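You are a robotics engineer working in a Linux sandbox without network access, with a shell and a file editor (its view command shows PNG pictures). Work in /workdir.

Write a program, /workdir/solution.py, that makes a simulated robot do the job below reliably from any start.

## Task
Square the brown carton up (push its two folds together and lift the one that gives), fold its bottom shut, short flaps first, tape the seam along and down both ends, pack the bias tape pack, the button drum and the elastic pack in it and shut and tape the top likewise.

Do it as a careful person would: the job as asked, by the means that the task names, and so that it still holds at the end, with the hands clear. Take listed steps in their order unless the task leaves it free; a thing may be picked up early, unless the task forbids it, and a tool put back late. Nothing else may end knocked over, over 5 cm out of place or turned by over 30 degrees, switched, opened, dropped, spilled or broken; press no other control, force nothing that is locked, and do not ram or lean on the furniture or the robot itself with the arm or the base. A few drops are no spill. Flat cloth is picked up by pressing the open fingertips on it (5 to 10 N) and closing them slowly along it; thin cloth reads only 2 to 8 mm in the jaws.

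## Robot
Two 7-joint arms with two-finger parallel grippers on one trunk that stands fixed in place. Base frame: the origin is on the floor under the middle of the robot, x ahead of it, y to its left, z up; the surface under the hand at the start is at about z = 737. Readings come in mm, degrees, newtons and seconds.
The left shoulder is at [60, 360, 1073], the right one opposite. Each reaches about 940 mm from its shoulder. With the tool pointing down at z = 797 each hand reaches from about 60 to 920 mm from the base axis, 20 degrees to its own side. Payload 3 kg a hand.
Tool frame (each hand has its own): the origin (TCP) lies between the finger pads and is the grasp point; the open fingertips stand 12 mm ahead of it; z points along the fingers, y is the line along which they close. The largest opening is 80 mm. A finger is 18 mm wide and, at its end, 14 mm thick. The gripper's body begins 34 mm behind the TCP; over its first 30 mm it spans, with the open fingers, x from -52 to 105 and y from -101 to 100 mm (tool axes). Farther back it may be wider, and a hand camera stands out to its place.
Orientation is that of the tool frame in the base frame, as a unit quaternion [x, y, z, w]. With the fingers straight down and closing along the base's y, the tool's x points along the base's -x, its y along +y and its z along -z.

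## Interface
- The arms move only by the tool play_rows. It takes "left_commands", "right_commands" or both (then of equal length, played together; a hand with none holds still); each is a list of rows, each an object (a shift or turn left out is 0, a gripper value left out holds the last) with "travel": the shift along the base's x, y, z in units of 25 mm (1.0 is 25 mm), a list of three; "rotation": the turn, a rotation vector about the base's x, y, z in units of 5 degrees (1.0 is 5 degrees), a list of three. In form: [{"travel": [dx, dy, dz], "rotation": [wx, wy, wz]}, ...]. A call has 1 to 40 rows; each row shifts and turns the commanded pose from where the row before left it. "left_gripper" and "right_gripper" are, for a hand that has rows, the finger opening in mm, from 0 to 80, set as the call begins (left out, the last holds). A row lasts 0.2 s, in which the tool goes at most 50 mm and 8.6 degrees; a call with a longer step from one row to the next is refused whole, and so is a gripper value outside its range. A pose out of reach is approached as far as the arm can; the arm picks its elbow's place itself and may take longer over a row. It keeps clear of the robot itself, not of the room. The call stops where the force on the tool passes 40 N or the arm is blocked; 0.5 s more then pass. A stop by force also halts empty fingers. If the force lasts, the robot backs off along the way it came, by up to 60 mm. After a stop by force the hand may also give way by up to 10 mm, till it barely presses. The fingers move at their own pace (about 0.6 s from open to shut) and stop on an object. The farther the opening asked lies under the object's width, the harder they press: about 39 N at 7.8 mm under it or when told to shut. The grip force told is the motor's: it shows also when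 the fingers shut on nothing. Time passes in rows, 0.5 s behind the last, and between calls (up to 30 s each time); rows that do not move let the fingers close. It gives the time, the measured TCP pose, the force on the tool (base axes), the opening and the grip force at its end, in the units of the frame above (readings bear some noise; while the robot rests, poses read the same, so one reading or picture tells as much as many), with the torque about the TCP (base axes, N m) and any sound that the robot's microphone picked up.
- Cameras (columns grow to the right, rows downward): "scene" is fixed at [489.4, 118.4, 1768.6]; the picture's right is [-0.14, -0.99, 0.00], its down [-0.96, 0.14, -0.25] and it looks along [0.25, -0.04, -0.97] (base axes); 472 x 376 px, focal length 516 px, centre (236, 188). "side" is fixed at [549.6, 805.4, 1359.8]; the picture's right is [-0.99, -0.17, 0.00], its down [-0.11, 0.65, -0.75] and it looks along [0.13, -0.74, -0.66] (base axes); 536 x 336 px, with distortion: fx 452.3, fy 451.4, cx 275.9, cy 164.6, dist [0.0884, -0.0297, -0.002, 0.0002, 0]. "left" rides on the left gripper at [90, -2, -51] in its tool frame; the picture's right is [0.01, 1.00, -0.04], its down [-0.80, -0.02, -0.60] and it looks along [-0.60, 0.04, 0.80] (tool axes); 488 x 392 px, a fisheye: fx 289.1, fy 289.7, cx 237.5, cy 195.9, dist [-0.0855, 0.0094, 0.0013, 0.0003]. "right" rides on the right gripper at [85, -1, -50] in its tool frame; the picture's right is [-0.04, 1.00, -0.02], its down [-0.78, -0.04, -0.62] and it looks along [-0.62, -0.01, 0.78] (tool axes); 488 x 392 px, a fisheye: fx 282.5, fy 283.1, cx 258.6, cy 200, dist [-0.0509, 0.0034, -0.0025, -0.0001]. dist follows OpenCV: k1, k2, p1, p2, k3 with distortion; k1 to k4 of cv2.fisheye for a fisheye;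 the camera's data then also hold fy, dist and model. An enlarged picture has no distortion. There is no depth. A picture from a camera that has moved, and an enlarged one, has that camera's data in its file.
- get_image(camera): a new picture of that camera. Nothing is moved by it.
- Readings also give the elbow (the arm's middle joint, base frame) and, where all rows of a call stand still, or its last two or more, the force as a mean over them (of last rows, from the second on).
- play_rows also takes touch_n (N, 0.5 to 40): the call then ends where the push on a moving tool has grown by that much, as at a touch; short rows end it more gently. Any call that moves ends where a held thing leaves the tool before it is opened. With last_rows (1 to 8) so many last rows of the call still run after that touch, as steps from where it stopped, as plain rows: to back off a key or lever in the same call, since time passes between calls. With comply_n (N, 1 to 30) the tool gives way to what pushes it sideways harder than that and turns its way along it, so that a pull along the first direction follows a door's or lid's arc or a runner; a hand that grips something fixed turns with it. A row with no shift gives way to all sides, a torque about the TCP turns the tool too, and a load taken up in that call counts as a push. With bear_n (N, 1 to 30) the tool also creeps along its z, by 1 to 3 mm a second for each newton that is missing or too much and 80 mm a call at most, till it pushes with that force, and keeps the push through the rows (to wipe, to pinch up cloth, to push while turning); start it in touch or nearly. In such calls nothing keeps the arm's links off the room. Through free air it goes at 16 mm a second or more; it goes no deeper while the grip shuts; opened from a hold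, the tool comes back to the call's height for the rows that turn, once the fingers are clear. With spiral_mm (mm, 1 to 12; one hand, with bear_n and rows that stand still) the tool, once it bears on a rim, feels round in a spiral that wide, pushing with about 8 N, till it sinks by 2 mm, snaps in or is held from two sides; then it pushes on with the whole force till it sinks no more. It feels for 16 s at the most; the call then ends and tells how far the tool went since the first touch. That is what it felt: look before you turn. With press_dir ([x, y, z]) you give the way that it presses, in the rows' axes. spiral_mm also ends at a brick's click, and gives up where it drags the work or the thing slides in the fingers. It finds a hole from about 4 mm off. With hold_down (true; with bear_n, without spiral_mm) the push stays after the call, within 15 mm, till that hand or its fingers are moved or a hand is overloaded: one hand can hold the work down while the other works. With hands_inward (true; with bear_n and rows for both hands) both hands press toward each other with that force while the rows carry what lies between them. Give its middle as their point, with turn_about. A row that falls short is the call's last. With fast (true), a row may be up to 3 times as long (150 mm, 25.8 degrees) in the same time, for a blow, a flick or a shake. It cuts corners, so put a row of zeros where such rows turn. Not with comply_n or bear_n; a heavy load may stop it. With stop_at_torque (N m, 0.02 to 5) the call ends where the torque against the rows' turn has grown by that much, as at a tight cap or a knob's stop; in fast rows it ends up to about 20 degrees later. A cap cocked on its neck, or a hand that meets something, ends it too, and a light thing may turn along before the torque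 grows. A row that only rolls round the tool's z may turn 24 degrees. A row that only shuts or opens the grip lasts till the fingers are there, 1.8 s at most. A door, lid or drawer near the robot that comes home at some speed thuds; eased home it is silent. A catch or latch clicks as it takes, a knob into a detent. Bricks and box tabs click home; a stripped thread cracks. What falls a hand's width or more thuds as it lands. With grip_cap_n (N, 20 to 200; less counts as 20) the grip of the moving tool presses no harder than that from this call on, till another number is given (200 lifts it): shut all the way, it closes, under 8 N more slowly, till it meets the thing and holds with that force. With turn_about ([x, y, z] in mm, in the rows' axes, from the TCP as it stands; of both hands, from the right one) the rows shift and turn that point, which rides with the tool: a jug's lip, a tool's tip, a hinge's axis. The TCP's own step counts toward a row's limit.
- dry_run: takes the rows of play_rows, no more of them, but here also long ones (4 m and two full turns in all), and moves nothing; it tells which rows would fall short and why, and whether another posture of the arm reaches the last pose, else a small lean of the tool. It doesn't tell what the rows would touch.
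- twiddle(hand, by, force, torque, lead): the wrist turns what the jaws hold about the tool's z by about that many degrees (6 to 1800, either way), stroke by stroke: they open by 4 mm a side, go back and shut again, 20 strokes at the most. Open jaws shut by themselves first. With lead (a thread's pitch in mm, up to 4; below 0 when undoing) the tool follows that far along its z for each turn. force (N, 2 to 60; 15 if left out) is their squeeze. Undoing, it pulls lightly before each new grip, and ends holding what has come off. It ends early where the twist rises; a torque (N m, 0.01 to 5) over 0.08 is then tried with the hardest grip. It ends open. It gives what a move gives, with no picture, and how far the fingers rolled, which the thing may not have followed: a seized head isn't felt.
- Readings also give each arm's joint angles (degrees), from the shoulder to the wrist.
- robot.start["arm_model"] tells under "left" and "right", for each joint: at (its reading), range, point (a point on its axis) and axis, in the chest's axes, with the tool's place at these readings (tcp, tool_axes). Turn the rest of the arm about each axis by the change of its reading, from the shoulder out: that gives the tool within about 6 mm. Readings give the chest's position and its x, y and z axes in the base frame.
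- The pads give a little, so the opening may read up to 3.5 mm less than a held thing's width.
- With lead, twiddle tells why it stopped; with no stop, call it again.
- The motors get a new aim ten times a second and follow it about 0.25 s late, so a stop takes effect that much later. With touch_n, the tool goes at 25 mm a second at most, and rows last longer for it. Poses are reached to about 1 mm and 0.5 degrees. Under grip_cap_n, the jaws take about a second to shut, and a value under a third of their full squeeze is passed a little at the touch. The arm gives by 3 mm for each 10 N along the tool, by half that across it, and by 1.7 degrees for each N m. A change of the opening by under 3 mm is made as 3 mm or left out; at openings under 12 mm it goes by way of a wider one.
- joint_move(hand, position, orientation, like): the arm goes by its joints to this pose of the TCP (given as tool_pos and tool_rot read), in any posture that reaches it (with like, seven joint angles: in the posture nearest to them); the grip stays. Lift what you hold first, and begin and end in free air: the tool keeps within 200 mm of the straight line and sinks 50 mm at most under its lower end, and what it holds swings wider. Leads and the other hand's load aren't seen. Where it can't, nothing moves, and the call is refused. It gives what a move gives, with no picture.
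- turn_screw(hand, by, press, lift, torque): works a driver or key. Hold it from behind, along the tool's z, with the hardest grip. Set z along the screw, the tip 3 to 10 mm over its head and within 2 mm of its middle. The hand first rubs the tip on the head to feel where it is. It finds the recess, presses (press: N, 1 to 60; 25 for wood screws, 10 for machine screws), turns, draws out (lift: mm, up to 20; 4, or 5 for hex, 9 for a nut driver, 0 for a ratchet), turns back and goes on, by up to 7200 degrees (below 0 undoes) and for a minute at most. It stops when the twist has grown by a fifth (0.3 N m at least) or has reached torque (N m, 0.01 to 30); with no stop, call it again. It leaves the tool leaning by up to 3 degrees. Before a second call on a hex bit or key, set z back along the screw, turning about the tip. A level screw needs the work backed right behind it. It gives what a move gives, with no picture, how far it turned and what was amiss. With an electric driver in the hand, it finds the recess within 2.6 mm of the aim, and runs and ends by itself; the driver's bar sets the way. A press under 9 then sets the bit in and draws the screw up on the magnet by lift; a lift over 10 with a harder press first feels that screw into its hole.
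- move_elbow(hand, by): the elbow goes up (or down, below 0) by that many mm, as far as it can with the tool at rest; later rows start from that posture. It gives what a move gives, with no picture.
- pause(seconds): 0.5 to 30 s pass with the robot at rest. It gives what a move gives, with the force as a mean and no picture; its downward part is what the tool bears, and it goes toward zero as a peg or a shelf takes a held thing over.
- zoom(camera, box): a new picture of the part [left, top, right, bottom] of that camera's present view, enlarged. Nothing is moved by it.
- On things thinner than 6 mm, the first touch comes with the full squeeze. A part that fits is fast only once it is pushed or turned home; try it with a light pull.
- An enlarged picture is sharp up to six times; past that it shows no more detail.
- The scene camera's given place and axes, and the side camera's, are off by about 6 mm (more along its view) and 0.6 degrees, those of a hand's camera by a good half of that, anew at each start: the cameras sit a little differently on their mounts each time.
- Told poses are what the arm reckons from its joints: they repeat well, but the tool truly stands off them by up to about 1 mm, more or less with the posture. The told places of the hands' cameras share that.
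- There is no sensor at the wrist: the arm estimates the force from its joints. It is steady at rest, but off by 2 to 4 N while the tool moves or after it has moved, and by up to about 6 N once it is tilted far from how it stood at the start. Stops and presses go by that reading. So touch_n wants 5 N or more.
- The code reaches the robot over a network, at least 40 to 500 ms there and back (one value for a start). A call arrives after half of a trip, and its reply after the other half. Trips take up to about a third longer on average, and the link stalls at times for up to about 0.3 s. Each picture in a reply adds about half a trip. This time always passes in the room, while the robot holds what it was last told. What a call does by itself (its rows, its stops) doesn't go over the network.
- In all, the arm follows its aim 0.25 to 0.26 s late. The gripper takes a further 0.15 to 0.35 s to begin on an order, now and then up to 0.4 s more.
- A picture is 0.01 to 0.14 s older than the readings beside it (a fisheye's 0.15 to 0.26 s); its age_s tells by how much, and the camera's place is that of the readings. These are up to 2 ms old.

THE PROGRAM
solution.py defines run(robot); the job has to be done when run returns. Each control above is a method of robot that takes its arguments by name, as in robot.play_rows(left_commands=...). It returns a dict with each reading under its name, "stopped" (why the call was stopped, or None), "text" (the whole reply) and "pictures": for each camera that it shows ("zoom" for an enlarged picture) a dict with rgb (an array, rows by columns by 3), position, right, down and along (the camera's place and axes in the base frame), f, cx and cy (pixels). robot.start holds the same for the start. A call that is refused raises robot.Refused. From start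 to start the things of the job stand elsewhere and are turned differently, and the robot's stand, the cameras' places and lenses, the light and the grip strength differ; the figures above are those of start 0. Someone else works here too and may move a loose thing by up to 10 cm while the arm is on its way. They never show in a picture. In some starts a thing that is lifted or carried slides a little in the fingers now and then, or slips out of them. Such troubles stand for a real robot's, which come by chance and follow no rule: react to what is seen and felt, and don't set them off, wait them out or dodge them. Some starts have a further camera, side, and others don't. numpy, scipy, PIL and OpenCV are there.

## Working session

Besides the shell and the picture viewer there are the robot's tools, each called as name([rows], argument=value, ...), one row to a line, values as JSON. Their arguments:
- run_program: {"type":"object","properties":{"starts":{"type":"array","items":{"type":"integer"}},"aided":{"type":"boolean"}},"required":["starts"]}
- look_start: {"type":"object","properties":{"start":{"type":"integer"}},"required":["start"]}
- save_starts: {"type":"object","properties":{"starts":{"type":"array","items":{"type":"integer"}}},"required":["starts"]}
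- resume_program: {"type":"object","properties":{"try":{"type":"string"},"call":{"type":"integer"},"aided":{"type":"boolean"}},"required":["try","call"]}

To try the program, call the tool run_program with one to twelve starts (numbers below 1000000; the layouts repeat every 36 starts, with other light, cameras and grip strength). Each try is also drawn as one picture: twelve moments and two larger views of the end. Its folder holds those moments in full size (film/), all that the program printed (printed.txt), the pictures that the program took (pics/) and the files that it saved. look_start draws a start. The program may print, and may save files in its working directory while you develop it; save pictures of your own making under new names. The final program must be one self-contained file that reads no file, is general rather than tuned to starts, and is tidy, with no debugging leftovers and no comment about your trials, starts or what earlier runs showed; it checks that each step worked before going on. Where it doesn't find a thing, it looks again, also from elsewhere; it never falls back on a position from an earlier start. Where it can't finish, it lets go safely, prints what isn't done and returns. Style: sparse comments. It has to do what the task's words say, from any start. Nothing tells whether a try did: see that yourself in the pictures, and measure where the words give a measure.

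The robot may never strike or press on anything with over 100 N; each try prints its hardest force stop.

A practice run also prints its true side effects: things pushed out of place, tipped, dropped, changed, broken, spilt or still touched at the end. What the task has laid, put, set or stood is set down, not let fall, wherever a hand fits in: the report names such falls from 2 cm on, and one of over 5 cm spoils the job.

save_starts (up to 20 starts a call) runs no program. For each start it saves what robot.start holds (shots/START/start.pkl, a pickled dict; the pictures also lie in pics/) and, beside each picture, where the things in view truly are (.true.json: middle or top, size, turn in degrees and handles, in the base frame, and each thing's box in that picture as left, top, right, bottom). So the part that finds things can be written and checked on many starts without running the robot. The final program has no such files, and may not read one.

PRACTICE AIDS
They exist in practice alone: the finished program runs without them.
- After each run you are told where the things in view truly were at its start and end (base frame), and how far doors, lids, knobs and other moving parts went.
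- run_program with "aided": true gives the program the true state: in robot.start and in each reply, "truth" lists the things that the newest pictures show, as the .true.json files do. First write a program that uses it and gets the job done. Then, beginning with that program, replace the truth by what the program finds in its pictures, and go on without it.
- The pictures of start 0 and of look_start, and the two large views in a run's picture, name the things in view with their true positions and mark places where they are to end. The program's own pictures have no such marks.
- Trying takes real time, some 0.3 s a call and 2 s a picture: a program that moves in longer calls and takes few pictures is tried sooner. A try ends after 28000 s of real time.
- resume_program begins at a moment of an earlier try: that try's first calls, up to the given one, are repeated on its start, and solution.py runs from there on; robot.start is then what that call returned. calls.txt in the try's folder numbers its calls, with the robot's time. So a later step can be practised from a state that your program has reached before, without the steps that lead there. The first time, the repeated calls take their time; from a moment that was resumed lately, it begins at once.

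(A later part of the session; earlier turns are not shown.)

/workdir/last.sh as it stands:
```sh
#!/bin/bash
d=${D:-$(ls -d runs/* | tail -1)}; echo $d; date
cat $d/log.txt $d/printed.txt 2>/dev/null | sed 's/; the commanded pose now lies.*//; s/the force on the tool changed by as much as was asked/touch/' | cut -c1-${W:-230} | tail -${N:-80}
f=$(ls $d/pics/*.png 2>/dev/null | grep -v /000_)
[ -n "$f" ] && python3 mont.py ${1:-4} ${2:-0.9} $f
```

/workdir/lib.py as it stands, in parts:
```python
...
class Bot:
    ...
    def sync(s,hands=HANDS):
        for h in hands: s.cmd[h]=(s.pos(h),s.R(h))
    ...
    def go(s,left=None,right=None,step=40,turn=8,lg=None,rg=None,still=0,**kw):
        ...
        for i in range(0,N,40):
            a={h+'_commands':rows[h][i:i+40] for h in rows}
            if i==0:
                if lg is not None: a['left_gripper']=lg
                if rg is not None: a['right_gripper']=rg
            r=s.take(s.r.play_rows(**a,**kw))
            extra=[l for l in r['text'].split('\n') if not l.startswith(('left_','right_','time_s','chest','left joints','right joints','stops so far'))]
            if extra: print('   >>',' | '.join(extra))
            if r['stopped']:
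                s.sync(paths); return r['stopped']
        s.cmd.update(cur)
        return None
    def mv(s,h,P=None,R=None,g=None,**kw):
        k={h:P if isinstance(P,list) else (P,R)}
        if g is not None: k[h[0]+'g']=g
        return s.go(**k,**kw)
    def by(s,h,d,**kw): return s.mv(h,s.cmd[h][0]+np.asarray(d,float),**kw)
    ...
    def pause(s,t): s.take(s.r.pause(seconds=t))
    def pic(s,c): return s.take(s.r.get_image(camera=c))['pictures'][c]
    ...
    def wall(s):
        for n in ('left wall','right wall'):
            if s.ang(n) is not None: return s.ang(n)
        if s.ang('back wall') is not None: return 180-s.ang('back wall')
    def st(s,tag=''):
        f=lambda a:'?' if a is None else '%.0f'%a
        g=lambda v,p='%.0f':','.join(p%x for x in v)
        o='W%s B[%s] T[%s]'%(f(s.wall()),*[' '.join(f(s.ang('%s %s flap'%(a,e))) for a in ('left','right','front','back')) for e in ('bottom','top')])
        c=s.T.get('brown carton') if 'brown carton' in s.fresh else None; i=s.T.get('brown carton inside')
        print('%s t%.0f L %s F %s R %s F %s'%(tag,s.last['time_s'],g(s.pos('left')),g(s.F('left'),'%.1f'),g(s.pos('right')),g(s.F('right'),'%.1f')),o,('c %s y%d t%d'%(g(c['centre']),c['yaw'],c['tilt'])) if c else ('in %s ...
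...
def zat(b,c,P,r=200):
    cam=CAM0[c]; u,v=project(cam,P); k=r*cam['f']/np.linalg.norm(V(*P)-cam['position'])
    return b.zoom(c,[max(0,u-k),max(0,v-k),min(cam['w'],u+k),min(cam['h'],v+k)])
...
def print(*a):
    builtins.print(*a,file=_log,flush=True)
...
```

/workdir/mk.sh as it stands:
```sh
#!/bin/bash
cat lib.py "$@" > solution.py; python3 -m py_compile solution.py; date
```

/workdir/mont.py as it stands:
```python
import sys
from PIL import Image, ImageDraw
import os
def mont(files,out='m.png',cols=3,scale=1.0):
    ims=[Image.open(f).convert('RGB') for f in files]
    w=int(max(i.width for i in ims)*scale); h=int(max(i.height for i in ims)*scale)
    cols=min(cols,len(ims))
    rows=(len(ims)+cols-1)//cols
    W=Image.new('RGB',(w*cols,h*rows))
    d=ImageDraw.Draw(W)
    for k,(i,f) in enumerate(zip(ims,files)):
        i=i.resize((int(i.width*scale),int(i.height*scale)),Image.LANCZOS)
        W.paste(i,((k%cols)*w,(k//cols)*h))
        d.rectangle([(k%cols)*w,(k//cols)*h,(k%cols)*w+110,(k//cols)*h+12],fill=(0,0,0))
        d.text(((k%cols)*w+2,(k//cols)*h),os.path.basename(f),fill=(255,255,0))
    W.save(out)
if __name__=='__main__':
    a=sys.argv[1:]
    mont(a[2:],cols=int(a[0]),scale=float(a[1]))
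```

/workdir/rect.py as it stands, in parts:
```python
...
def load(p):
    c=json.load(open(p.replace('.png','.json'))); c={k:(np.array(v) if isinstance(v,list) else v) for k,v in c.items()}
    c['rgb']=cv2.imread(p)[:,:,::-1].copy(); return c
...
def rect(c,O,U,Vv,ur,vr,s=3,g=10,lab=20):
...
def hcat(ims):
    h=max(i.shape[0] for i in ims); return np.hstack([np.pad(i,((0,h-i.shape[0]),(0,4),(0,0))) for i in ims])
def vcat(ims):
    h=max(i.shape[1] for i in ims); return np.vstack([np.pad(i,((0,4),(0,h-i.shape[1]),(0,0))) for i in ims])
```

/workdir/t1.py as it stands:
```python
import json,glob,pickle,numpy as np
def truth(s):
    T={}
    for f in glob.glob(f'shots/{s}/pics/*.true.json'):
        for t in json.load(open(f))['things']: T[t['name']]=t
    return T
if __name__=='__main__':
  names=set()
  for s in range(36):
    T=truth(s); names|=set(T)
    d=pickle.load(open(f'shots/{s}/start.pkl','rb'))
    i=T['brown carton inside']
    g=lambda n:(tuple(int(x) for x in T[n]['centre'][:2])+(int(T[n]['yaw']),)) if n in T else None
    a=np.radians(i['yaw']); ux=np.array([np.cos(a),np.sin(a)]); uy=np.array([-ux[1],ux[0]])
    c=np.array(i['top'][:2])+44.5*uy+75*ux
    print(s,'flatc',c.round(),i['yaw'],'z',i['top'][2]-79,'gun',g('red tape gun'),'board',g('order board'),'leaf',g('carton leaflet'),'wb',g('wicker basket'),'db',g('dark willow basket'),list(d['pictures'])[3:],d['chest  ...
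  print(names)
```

View /workdir/m.png

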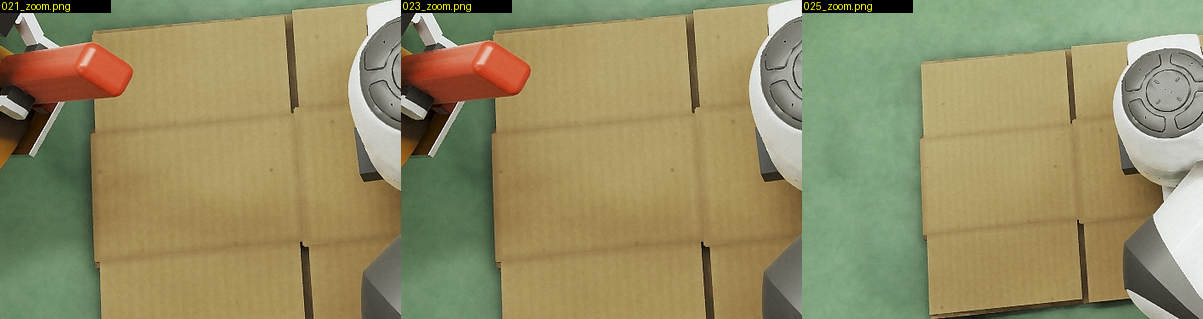

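```bash
cd /workdir; 
python3 - <<'E'
s=open('lib.py').read()
s=s.replace("""            if r['stopped']:
""","""            if 'out of reach' in r['text'] and not r['stopped']:
                s.sync(paths); print('q',s.q('left'),s.q('right')); raise RuntimeError('reach')
            if r['stopped']:
""")
open('lib.py','w').write(s)
E
cat > kin.py <<'E'
import numpy as np,pickle
from scipy.spatial.transform import Rotation as Rot
np.set_printoptions(precision=1,suppress=True,linewidth=200)
X,Y,Z=np.eye(3)
def V(*a): return np.array(a,float)
def unit(v): v=np.asarray(v,float); return v/np.linalg.norm(v)
def rot(axis,deg): return Rot.from_rotvec(unit(axis)*np.radians(deg)).as_matrix()
DOWN=np.diag([-1.,1,-1])
def down(yaw): return rot(Z,yaw)@DOWN
def rv(R): return np.degrees(Rot.from_matrix(R).as_rotvec())
def frame(z,y):
    z=unit(z); y=unit(np.asarray(y,float)-z*np.dot(y,z)); return np.column_stack([np.cross(y,z),y,z])
def zx(z,x):
    z=unit(z); x=unit(np.asarray(x,float)-z*np.dot(x,z)); return np.column_stack([x,np.cross(z,x),z])
AM=pickle.load(open('/workdir/shots/0/start.pkl','rb'))['arm_model']
C=V(0,0,1073)
def fk(h,q):
    m=AM[h]; R=np.eye(3); t=C.copy(); ax=[];pt=[]
    for i in range(7):
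        a=unit(m['axis'][i]); p=V(*m['point'][i]); ax.append(R@a); pt.append(R@p+t)
        Q=rot(a,q[i]-m['at'][i]); t=t+R@(p-Q@p); R=R@Q
    return R@V(*m['tcp'])+t,R@np.array(m['tool_axes']).T,np.array(ax),np.array(pt)
def ik(h,P,R,q,it=30):
    q=np.array(q,float); lo,hi=np.array(AM[h]['range']).T
    for _ in range(it):
        p,r,ax,pt=fk(h,q); e=np.r_[(P-p)/300,np.radians(rv(R@r.T))]
        J=np.vstack([np.cross(ax,p-pt).T/300,ax.T]); Ji=J.T@np.linalg.inv(J@J.T+1e-4*np.eye(6))
        g=np.radians(np.maximum(0,lo+20-q)-np.maximum(0,q-hi+20))*.2
        d=np.degrees(Ji@e+(np.eye(7)-Ji@J)@g); d*=min(1,15/max(abs(d).max(),1e-9)); q=np.clip(q+d,lo,hi)
        if np.linalg.norm(e)<1e-3 and abs(d).max()<.2: break
    p,r,_,_=fk(h,q)
    return q,np.linalg.norm(P-p)+5*np.linalg.norm(rv(R@r.T))
def track(h,poses,q=None,show=True):
    q=np.array(AM[h]['at']) if q is None else q; lo,hi=np.array(AM[h]['range']).T; out=[]
    for P,R in poses:
        p,r,_,_=fk(h,q); w=rv(R@r.T); n=int(max(np.linalg.norm(P-p)/40,np.linalg.norm(w)/10))+1; worst=0
        for k in range(1,n+1):
            q,e=ik(h,p+(P-p)*k/n,Rot.from_rotvec(np.radians(w)*k/n).as_matrix()@r,q,8); worst=max(worst,e)
        m=np.minimum(q-lo,hi-q); out.append((worst,m.min()))
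        if show: print(h,P,'q',q.round(),'err %.0f margin %.0f j%d'%(worst,m.min(),m.argmin()+1),'wrist',fk(h,q)[3][4].round(),'elb',fk(h,q)[3][3].round())
    return q,out
E
python3 - <<'E'
from kin import *
print(fk('left',[-12.7, 43.0, 8.3, 107.6, -11.2, 30.3, 0.8])[0],fk('right',[42.6, 47.9, -15.3, 90.5, 16.7, 43.9, 22.5])[0])
for h,s in (('left',1),('right',-1)):
    P=V(530,150+s*122,815)
    track(h,[(P+Z*100,down(-90*s))]+[(P+Z*z,zx(-s*Y,x)) for x,z in ((Z,0),(X,50),(Z,100),(-X,100),(-Z,40))])
E
cat > exp/e8.py <<'E'
def zx(z,x):
    z=unit(z); x=unit(np.asarray(x,float)-z*np.dot(x,z)); return np.column_stack([x,np.cross(z,x),z])
def run(robot):
    b=Bot(robot); b.pic('side')
    ux=-Y; uy=X; c=V(536,172,737); RL=down(-90); RR=down(90)
    b.st('0')
    piv=c+ux*110+Z*2
    def rad(th): return ux*np.cos(np.radians(th))+Z*np.sin(np.radians(th))
    def vee(th,d,g=None):
        g=np.interp(th,[20,90,140],[20,55,80]); 
        return (piv+rad(th)*(152+d)+rad(g)*6,zx(-rad(g),-X))
    b.mv('left',c-ux*124+Z*16,rot(X,-32)@RL)
    b.mv('right',V(536,-140,900),g=12)
    b.mv('right',vee(25,50)[0]+Z*80,vee(60,0)[1])
    b.mv('right',vee(25,25)[0],vee(60,0)[1]); b.st('near')
    b.mv('right',vee(27,-5)[0]+Z*2,vee(60,0)[1],step=6); b.st('on')
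    for th,d in ((40,-6),(55,-6),(70,-7),(82,-9)):
        b.mv('right',vee(th,d)[0],vee(max(th,60),0)[1],step=10); b.st('th%d'%th)
    b.pic('right')
    b.mv('left',c-ux*150+Z*30,step=20); b.st('left out')
    b.mv('left',c-ux*180+Z*230,step=40); b.pic('side')
    for th in (90,100,110,120,130,140,130,120,110,100,90,80):
        b.mv('right',*vee(th,np.interp(th,[90,115,140],[-9,-3,-2]) if b.wall()<th else 0),step=10); b.st('th%d'%th)
    b.by('right',Z*40+ux*20); b.st('rel'); b.pause(10); b.st('10s'); b.pic('side')
E
./mk.sh exp/e8.py; tail -2 runs/007_start0/calls.txt
```

```text
[682.  405.5 750. ] [663.9 -17.2 796.5]
left [530. 272. 915.] q [  9.   3.   2. 141.  -0.  36. -79.] err 0 margin 33 j4 wrist [ 444.  288. 1122.] elb [ 156.  342. 1385.]
left [530. 272. 815.] q [-123.   99.   55.  136.  -53.   55. -209.] err 558 margin 0 j2 wrist [308. 593. 827.] elb [-51. 652. 977.]
left [530. 272. 865.] q [ -92.   95.   66.  131.   -7.   48. -199.] err 0 margin 4 j2 wrist [447. 479. 893.] elb [ 127.  674. 1013.]
left [530. 272. 915.] q [-114.   99.   67.  140.  -49.   53. -209.] err 425 margin 0 j2 wrist [373. 553. 912.] elb [  7. 672. 992.]
left [530. 272. 915.] q [-164.   99.   28.  154.  -67.   71. -209.] err 1139 margin 0 j1 wrist [139. 495. 789.] elb [-218.  480.  952.]
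left [530. 272. 855.] q [ -84.   81.   64.  130.   14.   49. -125.] err 0 margin 18 j2 wrist [458. 479. 906.] elb [ 166.  669. 1087.]
right [530.  28. 915.] q [ 26.  22.  15. 114.  -8.  45. -45.] err 0 margin 60 j4 wrist [ 467.  -34. 1122.] elb [ 225. -258. 1335.]
right [530.  28. 815.] q [  96.   99.  -64.  123. -164.  121.   72.] err 357 margin 0 j2 wrist [ 445. -171.  848.] elb [ 99. -47. 987.]
right [530.  28. 865.] q [  96.   81.  -66.  133. -164.  119.  119.] err 335 margin 0 j5 wrist [ 426. -185.  921.] elb [ 104.  -37. 1091.]
right [530.  28. 915.] q [ 101.   99.  -73.  130. -164.  122.   83.] err 20 margin 0 j2 wrist [ 442. -176.  928.] elb [  79.  -42. 1000.]
right [530.  28. 915.] q [ 101.   99.  -73.  130. -164.  122.   -7.] err 20 margin 0 j2 wrist [ 442. -176.  928.] elb [  79.  -42. 1000.]
right [530.  28. 855.] q [  98.   99.  -67.  126. -164.  121. -103.] err 24 margin 0 j2 wrist [ 444. -174.  879.] elb [ 90. -45. 992.]
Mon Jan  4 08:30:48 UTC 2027
33 50.1 s pause
34 50.2 s get_image
```

resume_program(try="007_start0", call=32, aided=true)

```text
start 0: the program ran to its end; ended at 84 s after 29 calls; force stops 0; side effects: none; picture: runs/011_start0/film.png
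truly, at the start (base frame, mm): brown carton middle [676.0, 270.0, 739.0], turned -92.0 degrees; bias tape pack middle [707.0, -217.0, 765.0], turned -46.0 degrees; brown carton inside top [631.0, 272.0, 816.0], turned -92.0 degrees; button drum middle [677.0, -121.0, 766.0], turned -99.0 degrees; elastic pack middle [766.0, -140.0, 764.0], turned 176.0 degrees; brown carton left bottom flap middle [592.0, 309.0, 745.0], turned to 0.0 degrees (shut 90.0, open 0.0); brown carton front bottom flap middle [587.0, 274.0, 739.0], turned to 0.0 degrees (shut 90.0, open 0.0); brown carton left wall middle [677.0, 305.0, 745.0], turned to 2.0 degrees (shut 90.0, open 0.0); brown carton back bottom flap middle [581.0, 124.0, 748.0], turned to 0.0 degrees (shut 90.0, open 0.0); brown carton right bottom flap middle [583.0, 89.0, 741.0], turned to -0.0 degrees (shut 90.0, open 0.0); brown carton back wall middle [669.0, 120.0, 748.0], turned to 178.0 degrees (shut 90.0, open 0.0); brown carton left top flap middle [762.0, 301.0, 745.0], turned to 0.0 degrees (shut 90.0, open 0.0); brown carton front top flap middle [765.0, 266.0, 739.0], turned to 0.0 degrees (shut 90.0, open 0.0); order board middle [725.0, -175.0, 743.0], turned -99.0 degrees; brown carton right wall middle [668.0, 85.0, 741.0], turned to 2.0 degrees (shut 90.0, open 0.0); small yellow t-shirt middle [645.0, -415.0, 790.0], its own corners (two of the hem, then the upper outer ends) [[634.0, -493.0, 760.0], [640.0, -421.0, 760.0], [752.0, -387.0, 760.0], [559.0, -453.0, 760.0]], the middle of its top edge [685.0, -337.0, 764.0], 20% lying open
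truly, at the end (base frame, mm): brown carton middle [536.0, 159.0, 739.0], turned -91.0 degrees; bias tape pack middle [712.0, -230.0, 765.0], turned -41.0 degrees; button drum middle [674.0, -138.0, 766.0], turned -94.0 degrees; elastic pack middle [764.0, -150.0, 764.0], turned -179.0 degrees; brown carton right wall middle [533.0, 40.0, 815.0], turned to 84.5 degrees (shut 90.0, open 0.0); brown carton back wall middle [536.0, 144.0, 892.0], turned to 95.5 degrees (shut 90.0, open 0.0); brown carton right top flap middle [618.0, 38.0, 815.0], turned to 0.0 degrees (shut 90.0, open 0.0); brown carton right bottom flap middle [448.0, 42.0, 815.0], turned to -0.0 degrees (shut 90.0, open 0.0); brown carton back top flap middle [624.0, 142.0, 892.0], turned to 0.0 degrees (shut 90.0, open 0.0); brown carton back bottom flap middle [447.0, 147.0, 892.0], turned to 0.0 degrees (shut 90.0, open 0.0); brown carton left wall middle [538.0, 263.0, 816.0], turned to 84.5 degrees (shut 90.0, open 0.0); brown carton left bottom flap middle [454.0, 265.0, 816.0], turned to 0.0 degrees (shut 90.0, open 0.0); brown carton left top flap middle [623.0, 261.0, 816.0], turned to 0.0 degrees (shut 90.0, open 0.0); brown carton front top flap middle [625.0, 156.0, 739.0], turned to 0.2 degrees (shut 90.0, open 0.0); brown carton front bottom flap middle [447.0, 161.0, 739.0], turned to 0.0 degrees (shut 90.0, open 0.0); order board middle [726.0, -188.0, 743.0], turned -94.0 degrees
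truly, parts that move: brown carton left bottom flap turns from 90 (shut) to 0 (open) degrees: 0 at the start, 0 to 0 on the way, 0 at the end; brown carton front bottom flap turns from 90 (shut) to 0 (open) degrees: 0 at the start, 0 to 0 on the way, 0 at the end; brown carton left wall turns from 90 (shut) to 0 (open) degrees: 2 at the start, 2 to 135 on the way, 84.5 at the end; brown carton back bottom flap turns from 90 (shut) to 0 (open) degrees: 0 at the start, 0 to 0 on the way, 0 at the end; brown carton right bottom flap turns from 90 (shut) to 0 (open) degrees: -0 at the start, -0 to -0 on the way, -0 at the end; brown carton back wall turns from 90 (shut) to 0 (open) degrees: 178 at the start, 45 to 178 on the way, 95.5 at the end; brown carton left top flap turns from 90 (shut) to 0 (open) degrees: 0 at the start, 0 to 0 on the way, 0 at the end; brown carton front top flap turns from 90 (shut) to 0 (open) degrees: 0 at the start, 0 to 0.2 on the way, 0.2 at the end
```

```bash
cd /workdir; ./last.sh 4 0.85
```

```text
runs/011_start0
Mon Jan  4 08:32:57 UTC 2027
0 t40 L 521,296,752 F 1.2,-2.5,1.3 R 519,-125,811 F 1.0,-0.5,-0.7 W25 B[0 -0 0 0] T[0 0 0 0] c 536,172,739 y-90 t0
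near t46 L 536,295,753 F 1.1,-1.8,1.9 R 537,-105,816 F 3.0,-0.4,-1.9 W25 B[0 -0 0 0] T[0 0 0 0] c 537,172,739 y-91 t0
on t48 L 536,296,753 F 1.7,-1.8,2.6 R 537,-75,810 F 3.7,-0.5,-1.9 W25 B[0 -0 0 0] T[0 0 0 0] c 537,175,739 y-90 t0
th40 t49 L 536,297,753 F 1.9,2.0,3.1 R 537,-58,836 F 3.7,-6.2,-0.8 W36 B[0 -0 0 0] T[0 0 0 0] c 537,176,739 y-90 t0
th55 t50 L 536,299,754 F 1.5,6.4,2.9 R 538,-31,864 F 4.1,-7.1,2.3 W52 B[0 -0 0 0] T[0 0 0 0] c 537,177,739 y-90 t0
th70 t52 L 537,301,755 F 0.6,9.9,6.4 R 538,4,886 F 3.1,-8.8,11.9 W67 B[0 -0 0 0] T[0 0 0 0] c 537,176,739 y-90 t0
th82 t54 L 537,302,755 F 0.6,13.4,4.7 R 539,36,896 F 1.8,-7.6,20.4 W80 B[0 -0 0 0] T[0 0 0 0] c 537,176,739 y-90 t0
left out t55 L 535,321,767 F 1.3,-3.9,1.5 R 539,36,896 F 2.4,-6.7,19.7 W80 B[0 -0 0 0] T[0 0 0 0] c 537,176,739 y-90 t0
th90 t58 L 536,352,967 F 1.3,-1.3,0.7 R 539,58,899 F 0.0,-3.4,23.4 W88 B[0 -0 0 0] T[0 0 0 0] c 537,177,739 y-90 t0
th100 t60 L 536,352,967 F 1.9,-1.6,2.1 R 539,84,898 F 3.3,2.5,18.6 W98 B[0 -0 0 0] T[0 0 0 0] c 537,177,739 y-90 t0
th110 t61 L 536,352,967 F 1.5,-2.0,2.3 R 539,112,894 F 4.9,4.1,16.1 W109 B[0 -0 0 0] T[0 0 0 0] c 537,177,739 y-90 t0
   >> stopped in row 3 (right hand): the held thing left the tool; the commanded pose is now the measured one
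th120 t62 L 536,352,967 F 1.3,-1.1,3.1 R 536,135,876 F 3.2,0.3,1.2 W125 B[0 -0 0 0] T[0 0 0 0] c 535,161,739 y-90 t0
th130 t64 L 536,352,967 F 1.5,0.1,2.4 R 536,156,860 F 2.5,-3.1,3.3 W135 B[0 -0 0 0] T[0 0 0 0] c 535,162,739 y-91 t0
th140 t65 L 536,351,967 F 1.7,-1.0,1.8 R 540,175,860 F -2.2,-13.1,32.1 W135 B[0 -0 0 0] T[0 0 0 0] c 539,180,739 y-91 t0
th130 t66 L 536,352,967 F 1.0,-1.1,2.2 R 536,159,860 F 2.0,0.5,0.7 W135 B[0 -0 0 0] T[0 0 0 0] c 534,165,739 y-92 t0
th120 t67 L 536,352,967 F 2.1,-1.0,1.9 R 536,136,876 F 1.9,0.6,-0.4 W125 B[0 -0 0 0] T[0 0 0 0] c 535,162,739 y-92 t0
th110 t68 L 536,352,967 F 1.8,-0.9,1.7 R 536,111,887 F 2.2,0.9,-1.8 W116 B[0 -0 0 0] T[0 0 0 0] c 536,159,739 y-91 t0
th100 t70 L 536,352,967 F 2.2,-1.0,1.2 R 535,86,895 F 1.8,1.8,3.0 W106 B[0 -0 0 0] T[0 0 0 0] c 535,159,739 y-91 t0
th90 t71 L 536,352,967 F 1.5,-1.1,0.1 R 535,60,899 F 0.6,1.1,8.3 W97 B[0 -0 0 0] T[0 0 0 0] c 535,159,739 y-91 t0
th80 t72 L 536,352,967 F 0.7,-1.6,0.0 R 535,33,899 F -2.1,0.8,12.2 W86 B[0 -0 0 0] T[0 0 0 0] c 536,159,739 y-91 t0
rel t73 L 536,352,967 F 1.8,-1.7,2.4 R 535,12,933 F 3.2,1.2,-4.0 W84 B[0 -0 0 0] T[0 0 0 0] c 536,159,739 y-91 t0
10s t84 L 536,352,967 F 1.4,-1.9,1.6 R 535,12,933 F 3.3,0.7,-3.9 W84 B[0 -0 0 0] T[0 0 0 0] c 536,159,739 y-91 t0
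```

View /workdir/m.png

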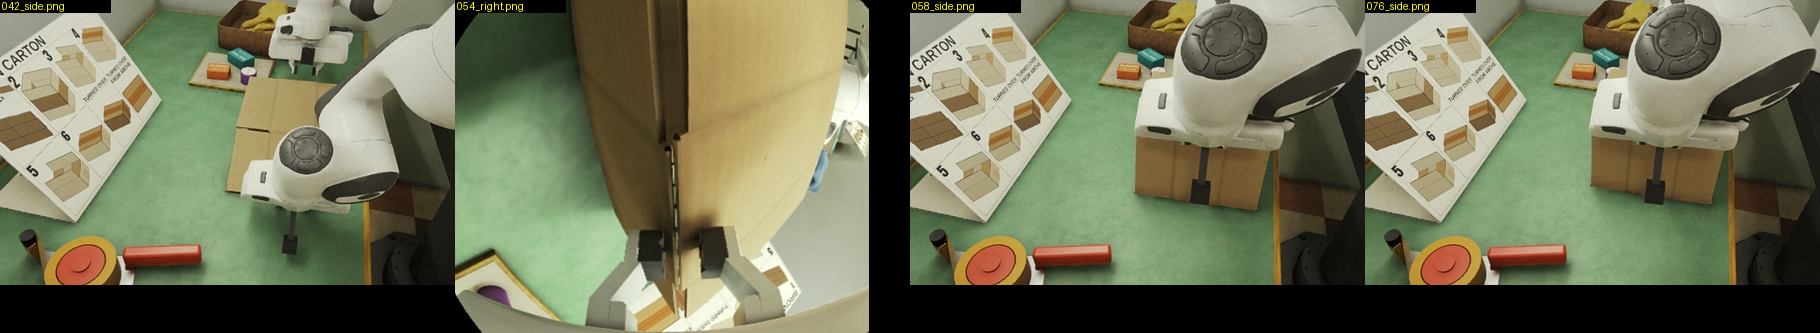

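```bash
cd /workdir; python3 - <<'E'
from kin import *
for yc in (150,50):
 for h,s in (('left',1),('right',-1)):
    P=V(530,yc+s*122,815)
    track(h,[(P+Z*150+s*Y*50,down(60*s))]+[(P+Z*z,zx(-s*Y,x)) for x,z in ((Z,0),(X,50),(Z,100),(-X,100),(-Z,40))])
E
python3 - <<'E'
from rect import *
import pickle
from t1 import truth
ims=[]
for s in range(36):
    T=truth(s); z=T['brown carton inside']['top'][2]-79
    acc=None
    out=None
    for cam in ('scene',):
        c=load(f'shots/{s}/pics/000_{cam}.png')
        im=rect(c,[0,0,z],[0,-1,0],[1,0,0],(-700,450),(150,1050),.27,100,200)
    cv2.putText(im,str(s),(250,235),0,.7,(0,255,255),2)
    ims.append(im)
cv2.imwrite('m.png',vcat([hcat(ims[i:i+6]) for i in range(0,36,6)]))
E
```

```text
left [530. 322. 965.] q [ -3.  -4.   8. 141.   1.  43.  64.] err 0 margin 33 j4 wrist [ 442.  328. 1172.] elb [ 119.  352. 1394.]
left [530. 272. 815.] q [-22.  44.   7. 121.  72.  90.  16.] err 0 margin 53 j4 wrist [505. 479. 899.] elb [ 321.  455. 1245.]
left [530. 272. 865.] q [-18.  36.   3. 125.  75.  94. 109.] err 0 margin 10 j7 wrist [501. 479. 948.] elb [ 300.  432. 1282.]
left [530. 272. 915.] q [-22.  28.   7. 128.  74.  94.  24.] err 0 margin 46 j4 wrist [495. 479. 996.] elb [ 269.  433. 1313.]
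left [530. 272. 915.] q [-26.  28.  11. 129.  73.  92. -66.] err 0 margin 45 j4 wrist [494. 479. 995.] elb [ 266.  442. 1313.]
left [530. 272. 855.] q [ -29.   38.   14.  125.   70.   88. -160.] err 0 margin 49 j7 wrist [500. 479. 938.] elb [ 295.  468. 1273.]
right [530. -22. 965.] q [ 25.  13.  11. 119.  -3.  49.  98.] err 0 margin 21 j7 wrist [ 460.  -76. 1172.] elb [ 187. -283. 1364.]
right [530.  28. 815.] q [-12.  54.  35. 116.  94.  60.  13.] err 0 margin 45 j2 wrist [ 511. -179.  901.] elb [ 358. -373. 1206.]
right [530.  28. 865.] q [-16.  47.  40. 120.  95.  59. 106.] err 0 margin 13 j7 wrist [ 506. -179.  950.] elb [ 339. -382. 1241.]
right [530.  28. 915.] q [-16.  39.  41. 123.  97.  61.  20.] err 0 margin 51 j4 wrist [ 500. -179.  998.] elb [ 312. -376. 1281.]
right [530.  28. 915.] q [-13.  37.  38. 123.  99.  63. -70.] err 0 margin 51 j4 wrist [ 500. -179.  998.] elb [ 309. -367. 1285.]
right [530.  28. 855.] q [  -8.   45.   32.  119.   98.   64. -165.] err 0 margin 44 j7 wrist [ 507. -179.  940.] elb [ 337. -356. 1246.]
left [530. 222. 965.] q [  2.  -1.  14. 137.   0.  44.  76.] err 0 margin 37 j4 wrist [ 445.  246. 1172.] elb [ 132.  337. 1391.]
left [530. 172. 815.] q [-18.  44.  16. 124.  81.  81.  15.] err 0 margin 50 j4 wrist [507. 379. 900.] elb [ 329.  424. 1247.]
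left [530. 172. 865.] q [-16.  35.  14. 128.  83.  84. 109.] err 0 margin 10 j7 wrist [502. 379. 948.] elb [ 303.  411. 1285.]
left [530. 172. 915.] q [-19.  27.  17. 131.  83.  84.  23.] err 0 margin 43 j4 wrist [496. 379. 996.] elb [ 272.  408. 1317.]
left [530. 172. 915.] q [-21.  28.  19. 131.  83.  84. -67.] err 0 margin 43 j4 wrist [496. 379. 996.] elb [ 271.  411. 1317.]
left [530. 172. 855.] q [ -22.   38.   19.  127.   81.   81. -162.] err 0 margin 47 j4 wrist [503. 379. 939.] elb [ 307.  428. 1276.]
right [ 530. -122.  965.] q [ 19.   4.   8. 130.  -1.  46.  88.] err 0 margin 31 j7 wrist [ 452. -163. 1172.] elb [ 157. -315. 1382.]
right [530. -72. 815.] q [ -8.  45.  19. 122.  92.  76.  14.] err 0 margin 52 j4 wrist [ 509. -279.  900.] elb [ 339. -373. 1242.]
right [530. -72. 865.] q [-10.  37.  21. 126.  93.  76. 108.] err 0 margin 11 j7 wrist [ 504. -279.  949.] elb [ 313. -375. 1279.]
right [530. -72. 915.] q [-10.  29.  21. 130.  94.  77.  22.] err 0 margin 44 j4 wrist [ 497. -279.  997.] elb [ 282. -369. 1312.]
right [530. -72. 915.] q [ -9.  29.  20. 130.  95.  78. -68.] err 0 margin 44 j4 wrist [ 497. -279.  997.] elb [ 281. -366. 1313.]
right [530. -72. 855.] q [  -7.   38.   18.  125.   94.   78. -163.] err 0 margin 46 j7 wrist [ 505. -279.  939.] elb [ 318. -366. 1273.]
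```

View /workdir/m.png

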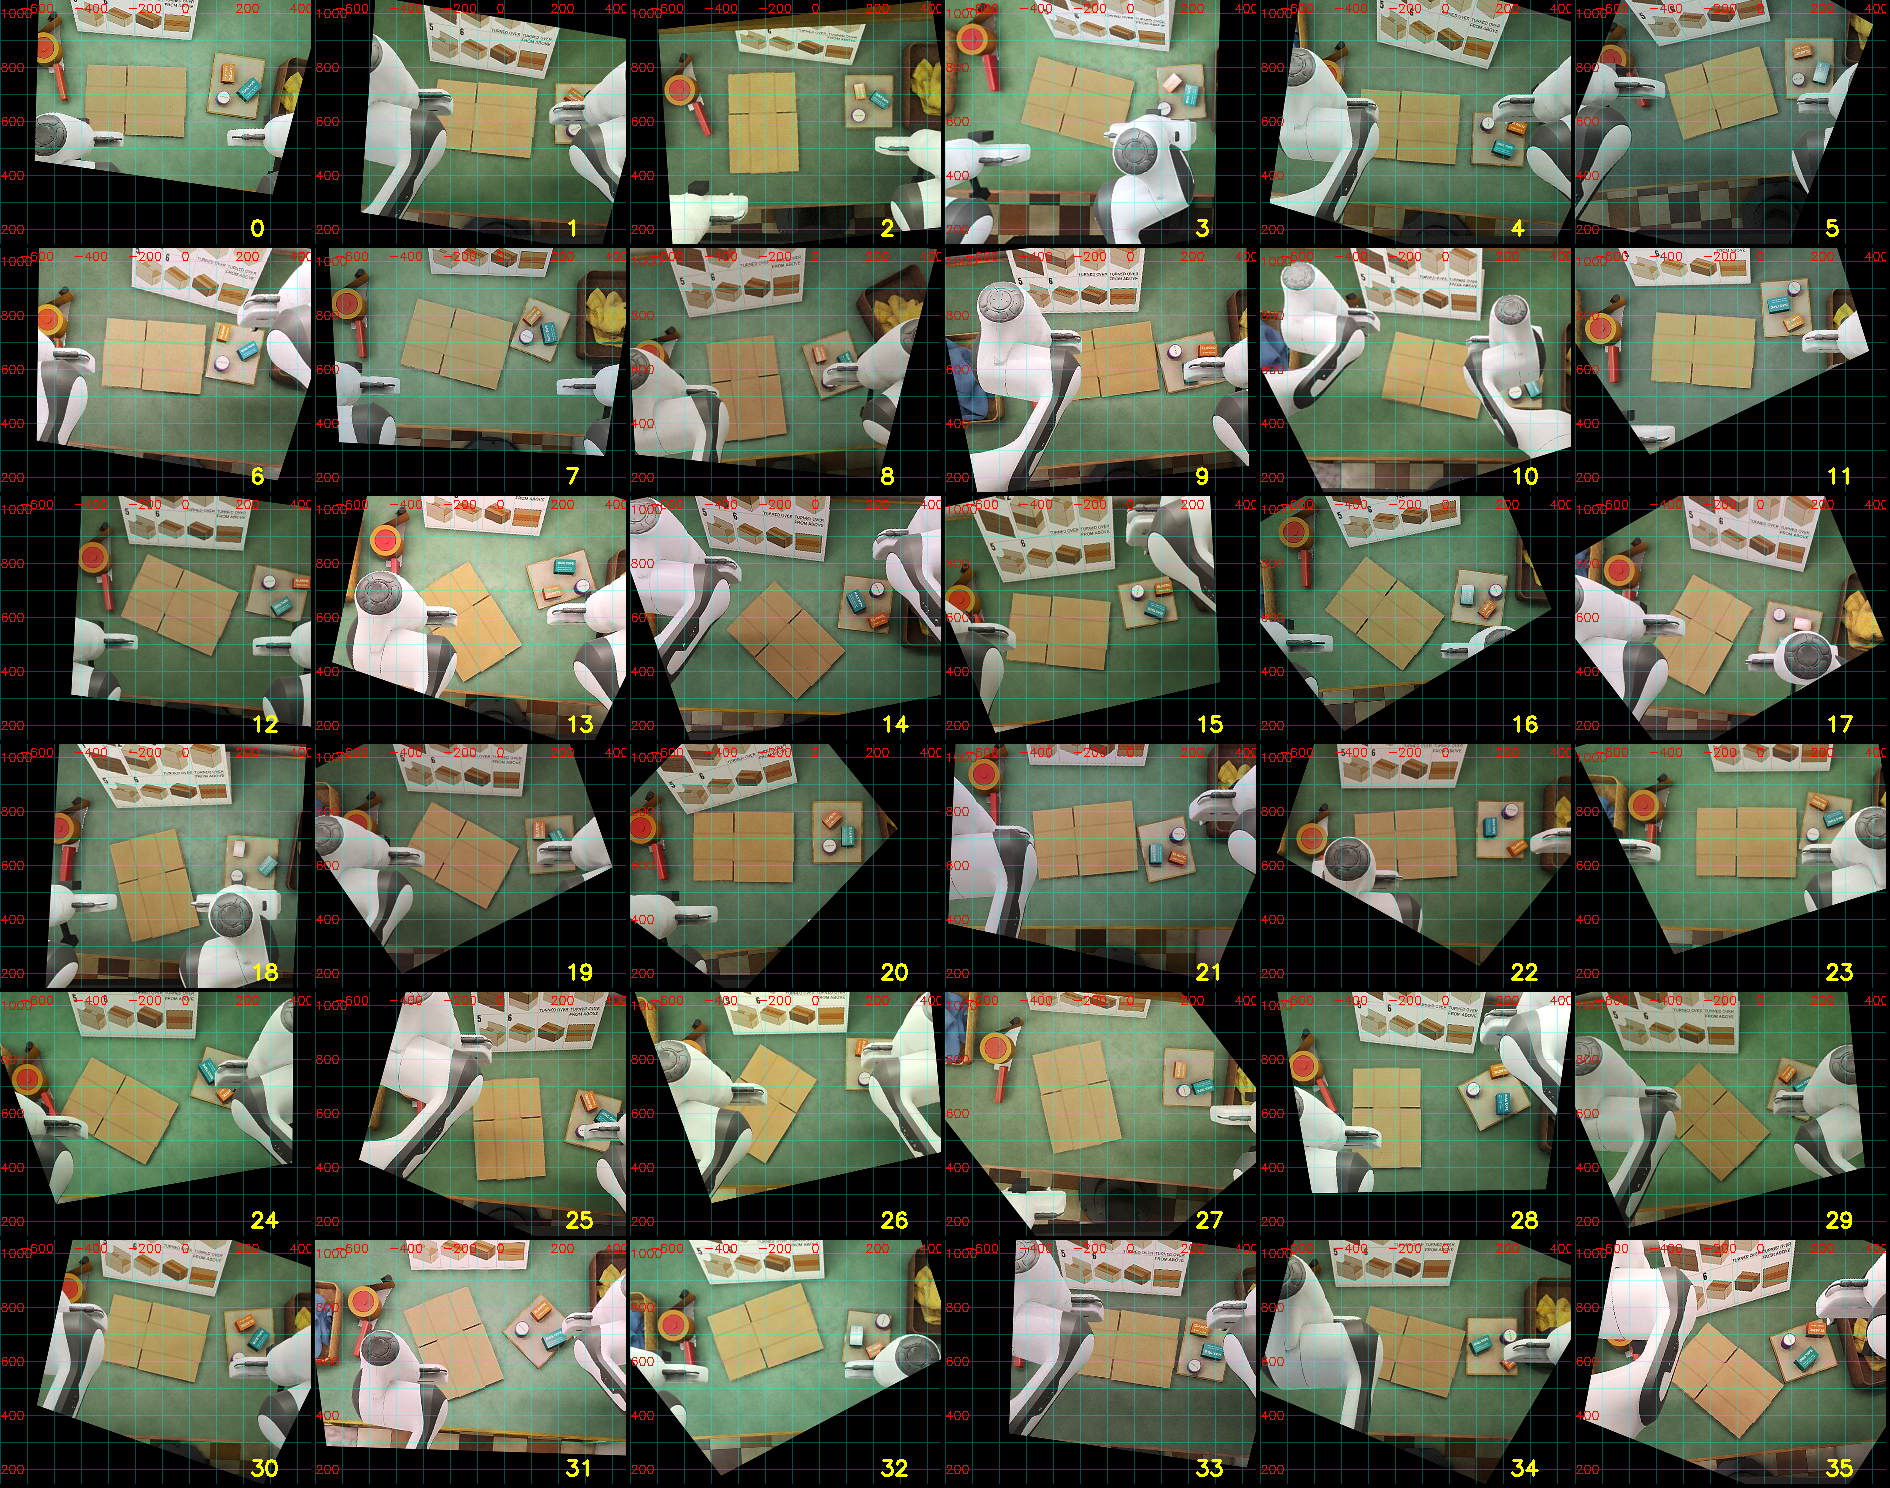

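```bash
cd /workdir; grep -n "" runs/011_start0/calls.txt | sed -n 48,53p
cat >> lib.py <<'E'
def zx(z,x):
    z=unit(z); x=unit(np.asarray(x,float)-z*np.dot(x,z)); return np.column_stack([x,np.cross(z,x),z])
def cs(d): return np.cos(np.radians(d))
def sn(d): return np.sin(np.radians(d))
def boxc(b):
    l,r=(V(*b.T['brown carton %s wall'%n]['centre']) for n in ('left','right'))
    return (l+r)/2,unit(r-l)
E
cat > exp/e9.py <<'E'
def run(robot):
    b=Bot(robot); b.pic('side'); b.st('0')
    b.mv('right',[(V(536,140,890),None),(V(536,100,925),None),(V(536,40,940),None)],step=15) and b.mv('right',V(536,40,960),step=15); b.st('off')
    b.go(left=(V(500,450,1000),down(60)),right=(V(500,-200,1000),down(-60)),lg=40,rg=40); b.pic('scene'); b.st('away')
    b.pic('side'); b.st('away')
    c,ux=boxc(b); print(c,ux)
    def two(c,gap,roll,ux=ux):
        x=rot(-ux,roll)@Z
        return (c-ux*(124+gap),zx(ux,x)),(c+ux*(124+gap),zx(-ux,x))
    def go2(*ps,**k): return b.go(left=[p[0] for p in ps],right=[p[1] for p in ps],**k)
    go2(two(c+Z*100,50,0)); go2(two(c,15,0),step=20); b.st('near')
    go2(two(c,2,0),step=5); b.st('2')
    go2(two(c,-3,0),step=3); b.st('-3')
    c2=V(500,120,737+127)
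    go2(two(c+Z*80,-3,0),two(c2+Z*40,-3,90,-Y),step=15); b.st('up'); b.pic('side')
    go2(two(c2,-3,90,-Y),step=8); b.st('down')
    go2(two(c2,30,90,-Y),step=8) and go2(two(c2,30,90,-Y),step=8); b.st('rel')
    go2(two(c2+Z*150,150,0,-Y)); b.pic('side'); b.st('away'); zat(b,'scene',c2,200); b.st('away')
    for t in b.T.values():
        if 'brown' in t['name']: print({k:v for k,v in t.items() if k in('name','centre','axis','pivot','now')})
E
./mk.sh exp/e9.py
```

```text
48:48 59.6 s play_rows
49:49 60.8 s play_rows
50:50 62.5 s play_rows
51:51 63.7 s play_rows
52:52 64.9 s play_rows
53:53 66.1 s play_rows
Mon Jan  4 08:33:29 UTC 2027
```

resume_program(try="011_start0", call=51, aided=true)

```text
start 0: the program ran to its end; ended at 91 s after 16 calls; force stops 0; side effects: none; picture: runs/012_start0/film.png
truly, at the start (base frame, mm): brown carton middle [676.0, 270.0, 739.0], turned -92.0 degrees; bias tape pack middle [707.0, -217.0, 765.0], turned -46.0 degrees; brown carton inside top [631.0, 272.0, 816.0], turned -92.0 degrees; button drum middle [677.0, -121.0, 766.0], turned -99.0 degrees; elastic pack middle [766.0, -140.0, 764.0], turned 176.0 degrees; brown carton left bottom flap middle [592.0, 309.0, 745.0], turned to 0.0 degrees (shut 90.0, open 0.0); brown carton front bottom flap middle [587.0, 274.0, 739.0], turned to 0.0 degrees (shut 90.0, open 0.0); brown carton left wall middle [677.0, 305.0, 745.0], turned to 2.0 degrees (shut 90.0, open 0.0); brown carton back bottom flap middle [581.0, 124.0, 748.0], turned to 0.0 degrees (shut 90.0, open 0.0); brown carton right bottom flap middle [583.0, 89.0, 741.0], turned to -0.0 degrees (shut 90.0, open 0.0); brown carton back wall middle [669.0, 120.0, 748.0], turned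 to 178.0 degrees (shut 90.0, open 0.0); brown carton left top flap middle [762.0, 301.0, 745.0], turned to 0.0 degrees (shut 90.0, open 0.0); brown carton front top flap middle [765.0, 266.0, 739.0], turned to 0.0 degrees (shut 90.0, open 0.0); order board middle [725.0, -175.0, 743.0], turned -99.0 degrees; brown carton right wall middle [668.0, 85.0, 741.0], turned to 2.0 degrees (shut 90.0, open 0.0); small yellow t-shirt middle [645.0, -415.0, 790.0], its own corners (two of the hem, then the upper outer ends) [[634.0, -493.0, 760.0], [640.0, -421.0, 760.0], [752.0, -387.0, 760.0], [559.0, -453.0, 760.0]], the middle of its top edge [685.0, -337.0, 764.0], 20% lying open
truly, at the end (base frame, mm): brown carton middle [424.0, 121.0, 864.0], turned -90.0 degrees; bias tape pack middle [712.0, -230.0, 765.0], turned -41.0 degrees; brown carton inside top [501.0, 121.0, 908.0], turned -90.0 degrees; button drum middle [674.0, -138.0, 766.0], turned -94.0 degrees; elastic pack middle [764.0, -150.0, 764.0], turned -179.0 degrees; brown carton right bottom flap middle [501.0, 9.0, 949.0], turned to -0.0 degrees (shut 90.0, open 0.0); brown carton left bottom flap middle [501.0, 233.0, 949.0], turned to 0.0 degrees (shut 90.0, open 0.0); brown carton right wall middle [502.0, 9.0, 864.0], turned to 89.7 degrees (shut 90.0, open 0.0); brown carton left wall middle [501.0, 233.0, 864.0], turned to 89.7 degrees (shut 90.0, open 0.0); brown carton right top flap middle [501.0, 9.0, 779.0], turned to 0.0 degrees (shut 90.0, open 0.0); brown carton left top flap middle [501.0, 233.0, 779.0], turned to 0.0 degrees (shut 90.0, open 0.0); brown carton front bottom flap middle [424.0, 121.0, 952.0], turned to 0.0 degrees (shut 90.0, open 0.0); brown carton back bottom flap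 middle [578.0, 121.0, 952.0], turned to 0.0 degrees (shut 90.0, open 0.0); brown carton back wall middle [578.0, 121.0, 864.0], turned to 90.3 degrees (shut 90.0, open 0.0); order board middle [726.0, -188.0, 743.0], turned -94.0 degrees; brown carton front top flap middle [424.0, 121.0, 775.0], turned to 0.0 degrees (shut 90.0, open 0.0)
truly, parts that move: brown carton left bottom flap turns from 90 (shut) to 0 (open) degrees: 0 at the start, 0 to 0 on the way, 0 at the end; brown carton front bottom flap turns from 90 (shut) to 0 (open) degrees: 0 at the start, 0 to 0 on the way, 0 at the end; brown carton left wall turns from 90 (shut) to 0 (open) degrees: 2 at the start, 2 to 135 on the way, 89.7 at the end; brown carton back bottom flap turns from 90 (shut) to 0 (open) degrees: 0 at the start, 0 to 0 on the way, 0 at the end; brown carton right bottom flap turns from 90 (shut) to 0 (open) degrees: -0 at the start, -0 to -0 on the way, -0 at the end; brown carton back wall turns from 90 (shut) to 0 (open) degrees: 178 at the start, 45 to 178 on the way, 90.3 at the end; brown carton left top flap turns from 90 (shut) to 0 (open) degrees: 0 at the start, 0 to 0 on the way, 0 at the end; brown carton front top flap turns from 90 (shut) to 0 (open) degrees: 0 at the start, 0 to 0 on the way, 0 at the end
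```

```bash
cd /workdir; ./last.sh 4 0.85
```

```text
runs/012_start0
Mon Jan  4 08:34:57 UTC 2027
0 t64 L 536,351,967 F 1.5,0.1,2.4 R 536,156,860 F 2.5,-3.1,3.3 W135 B[0 -0 0 0] T[0 0 0 0] c 535,162,739 y-91 t0
off t67 L 536,351,967 F 1.2,-0.8,2.1 R 536,40,938 F 1.9,1.0,-1.8 W77 B[0 -0 0 0] T[0 0 0 0] c 535,180,739 y-90 t0
away t71 L 500,450,999 F 0.3,-0.2,0.4 R 500,-199,1000 F 1.0,0.6,-0.3 W77 B[0 -0 ? 0] T[0 0 ? 0] c 535,180,739 y-90 t0
away t71 L 500,450,999 F 0.3,-0.2,0.4 R 500,-199,1000 F 1.0,0.6,-0.3 W77 B[0 -0 ? 0] T[0 0 ? 0] c 535,180,739 y-90 t0
[535.  163.  813.5] [ 0. -1. -0.]
near t78 L 535,303,814 F 3.7,0.0,2.8 R 534,26,813 F 4.5,-0.3,-2.8 W77 B[0 -0 0 0] T[0 0 0 0] c 535,180,739 y-90 t0
2 t79 L 535,292,813 F 4.5,4.5,1.9 R 535,36,812 F 4.6,-4.3,-2.6 W77 B[0 -0 0 0] T[0 0 0 0] c 535,180,739 y-90 t0
-3 t80 L 535,292,814 F 3.6,14.4,3.0 R 536,37,812 F 2.6,-12.0,0.1 W78 B[0 -0 0 0] T[0 0 0 0] c 536,180,739 y-90 t0
up t84 L 500,246,902 F 4.3,11.7,-0.4 R 502,-5,902 F 6.0,-10.1,-3.7 W90 B[0 -0 0 0] T[0 0 0 0] c 425,121,902 y-90 t90
down t86 L 500,247,864 F 4.8,8.5,8.6 R 501,-5,863 F 1.6,-11.3,1.9 W90 B[0 -0 0 0] T[0 0 -0 0] c 425,121,864 y-90 t90
rel t87 L 500,275,863 F 4.6,-2.0,1.5 R 500,-33,864 F 4.1,2.2,-3.9 W90 B[0 -0 0 0] T[0 0 0 0] c 424,121,864 y-90 t90
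away t90 L 500,394,1014 F 5.0,-2.0,1.1 R 500,-152,1013 F 3.9,2.4,-3.3 W90 B[0 -0 0 0] T[0 0 0 ?] c 424,121,864 y-90 t90
away t90 L 500,394,1014 F 5.0,-2.0,1.1 R 500,-152,1013 F 3.9,2.4,-3.3 W90 B[0 -0 0 0] T[0 0 0 ?] c 424,121,864 y-90 t90
{'name': 'brown carton', 'centre': [424.0, 121.0, 864.0]}
{'name': 'brown carton inside'}
{'name': 'brown carton right wall', 'centre': [502.0, 9.0, 864.0], 'axis': [0.0, 0.0, 1.0], 'pivot': [426.0, 11.0, 864.0], 'now': 89.7}
{'name': 'brown carton back wall', 'centre': [578.0, 121.0, 864.0], 'axis': [0.0, 0.0, 1.0], 'pivot': [576.0, 11.0, 864.0], 'now': 90.3}
{'name': 'brown carton right top flap', 'centre': [501.0, 9.0, 779.0], 'axis': [1.0, 0.0, 0.0], 'pivot': [501.0, 9.0, 817.0], 'now': 0.0}
{'name': 'brown carton right bottom flap', 'centre': [501.0, 9.0, 949.0], 'axis': [-1.0, 0.0, 0.0], 'pivot': [501.0, 9.0, 910.0], 'now': -0.0}
{'name': 'brown carton back top flap', 'centre': [578.0, 121.0, 775.0], 'axis': [0.0, 1.0, 0.0], 'pivot': [578.0, 121.0, 813.0], 'now': 0.1}
{'name': 'brown carton back bottom flap', 'centre': [578.0, 121.0, 952.0], 'axis': [0.0, -1.0, 0.0], 'pivot': [578.0, 121.0, 914.0], 'now': 0.0}
{'name': 'brown carton front top flap', 'centre': [424.0, 121.0, 775.0], 'axis': [0.0, -1.0, 0.0], 'pivot': [424.0, 121.0, 813.0], 'now': 0.0}
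{'name': 'brown carton front bottom flap', 'centre': [424.0, 121.0, 952.0], 'axis': [0.0, 1.0, 0.0], 'pivot': [424.0, 121.0, 914.0], 'now': 0.0}
{'name': 'brown carton left wall', 'centre': [501.0, 233.0, 864.0], 'axis': [0.0, 0.0, 1.0], 'pivot': [576.0, 231.0, 864.0], 'now': 89.7}
{'name': 'brown carton left bottom flap', 'centre': [501.0, 233.0, 949.0], 'axis': [1.0, 0.0, 0.0], 'pivot': [501.0, 233.0, 910.0], 'now': 0.0}
{'name': 'brown carton left top flap', 'centre': [501.0, 233.0, 779.0], 'axis': [-1.0, 0.0, 0.0], 'pivot': [501.0, 233.0, 817.0], 'now': 0.0}
```

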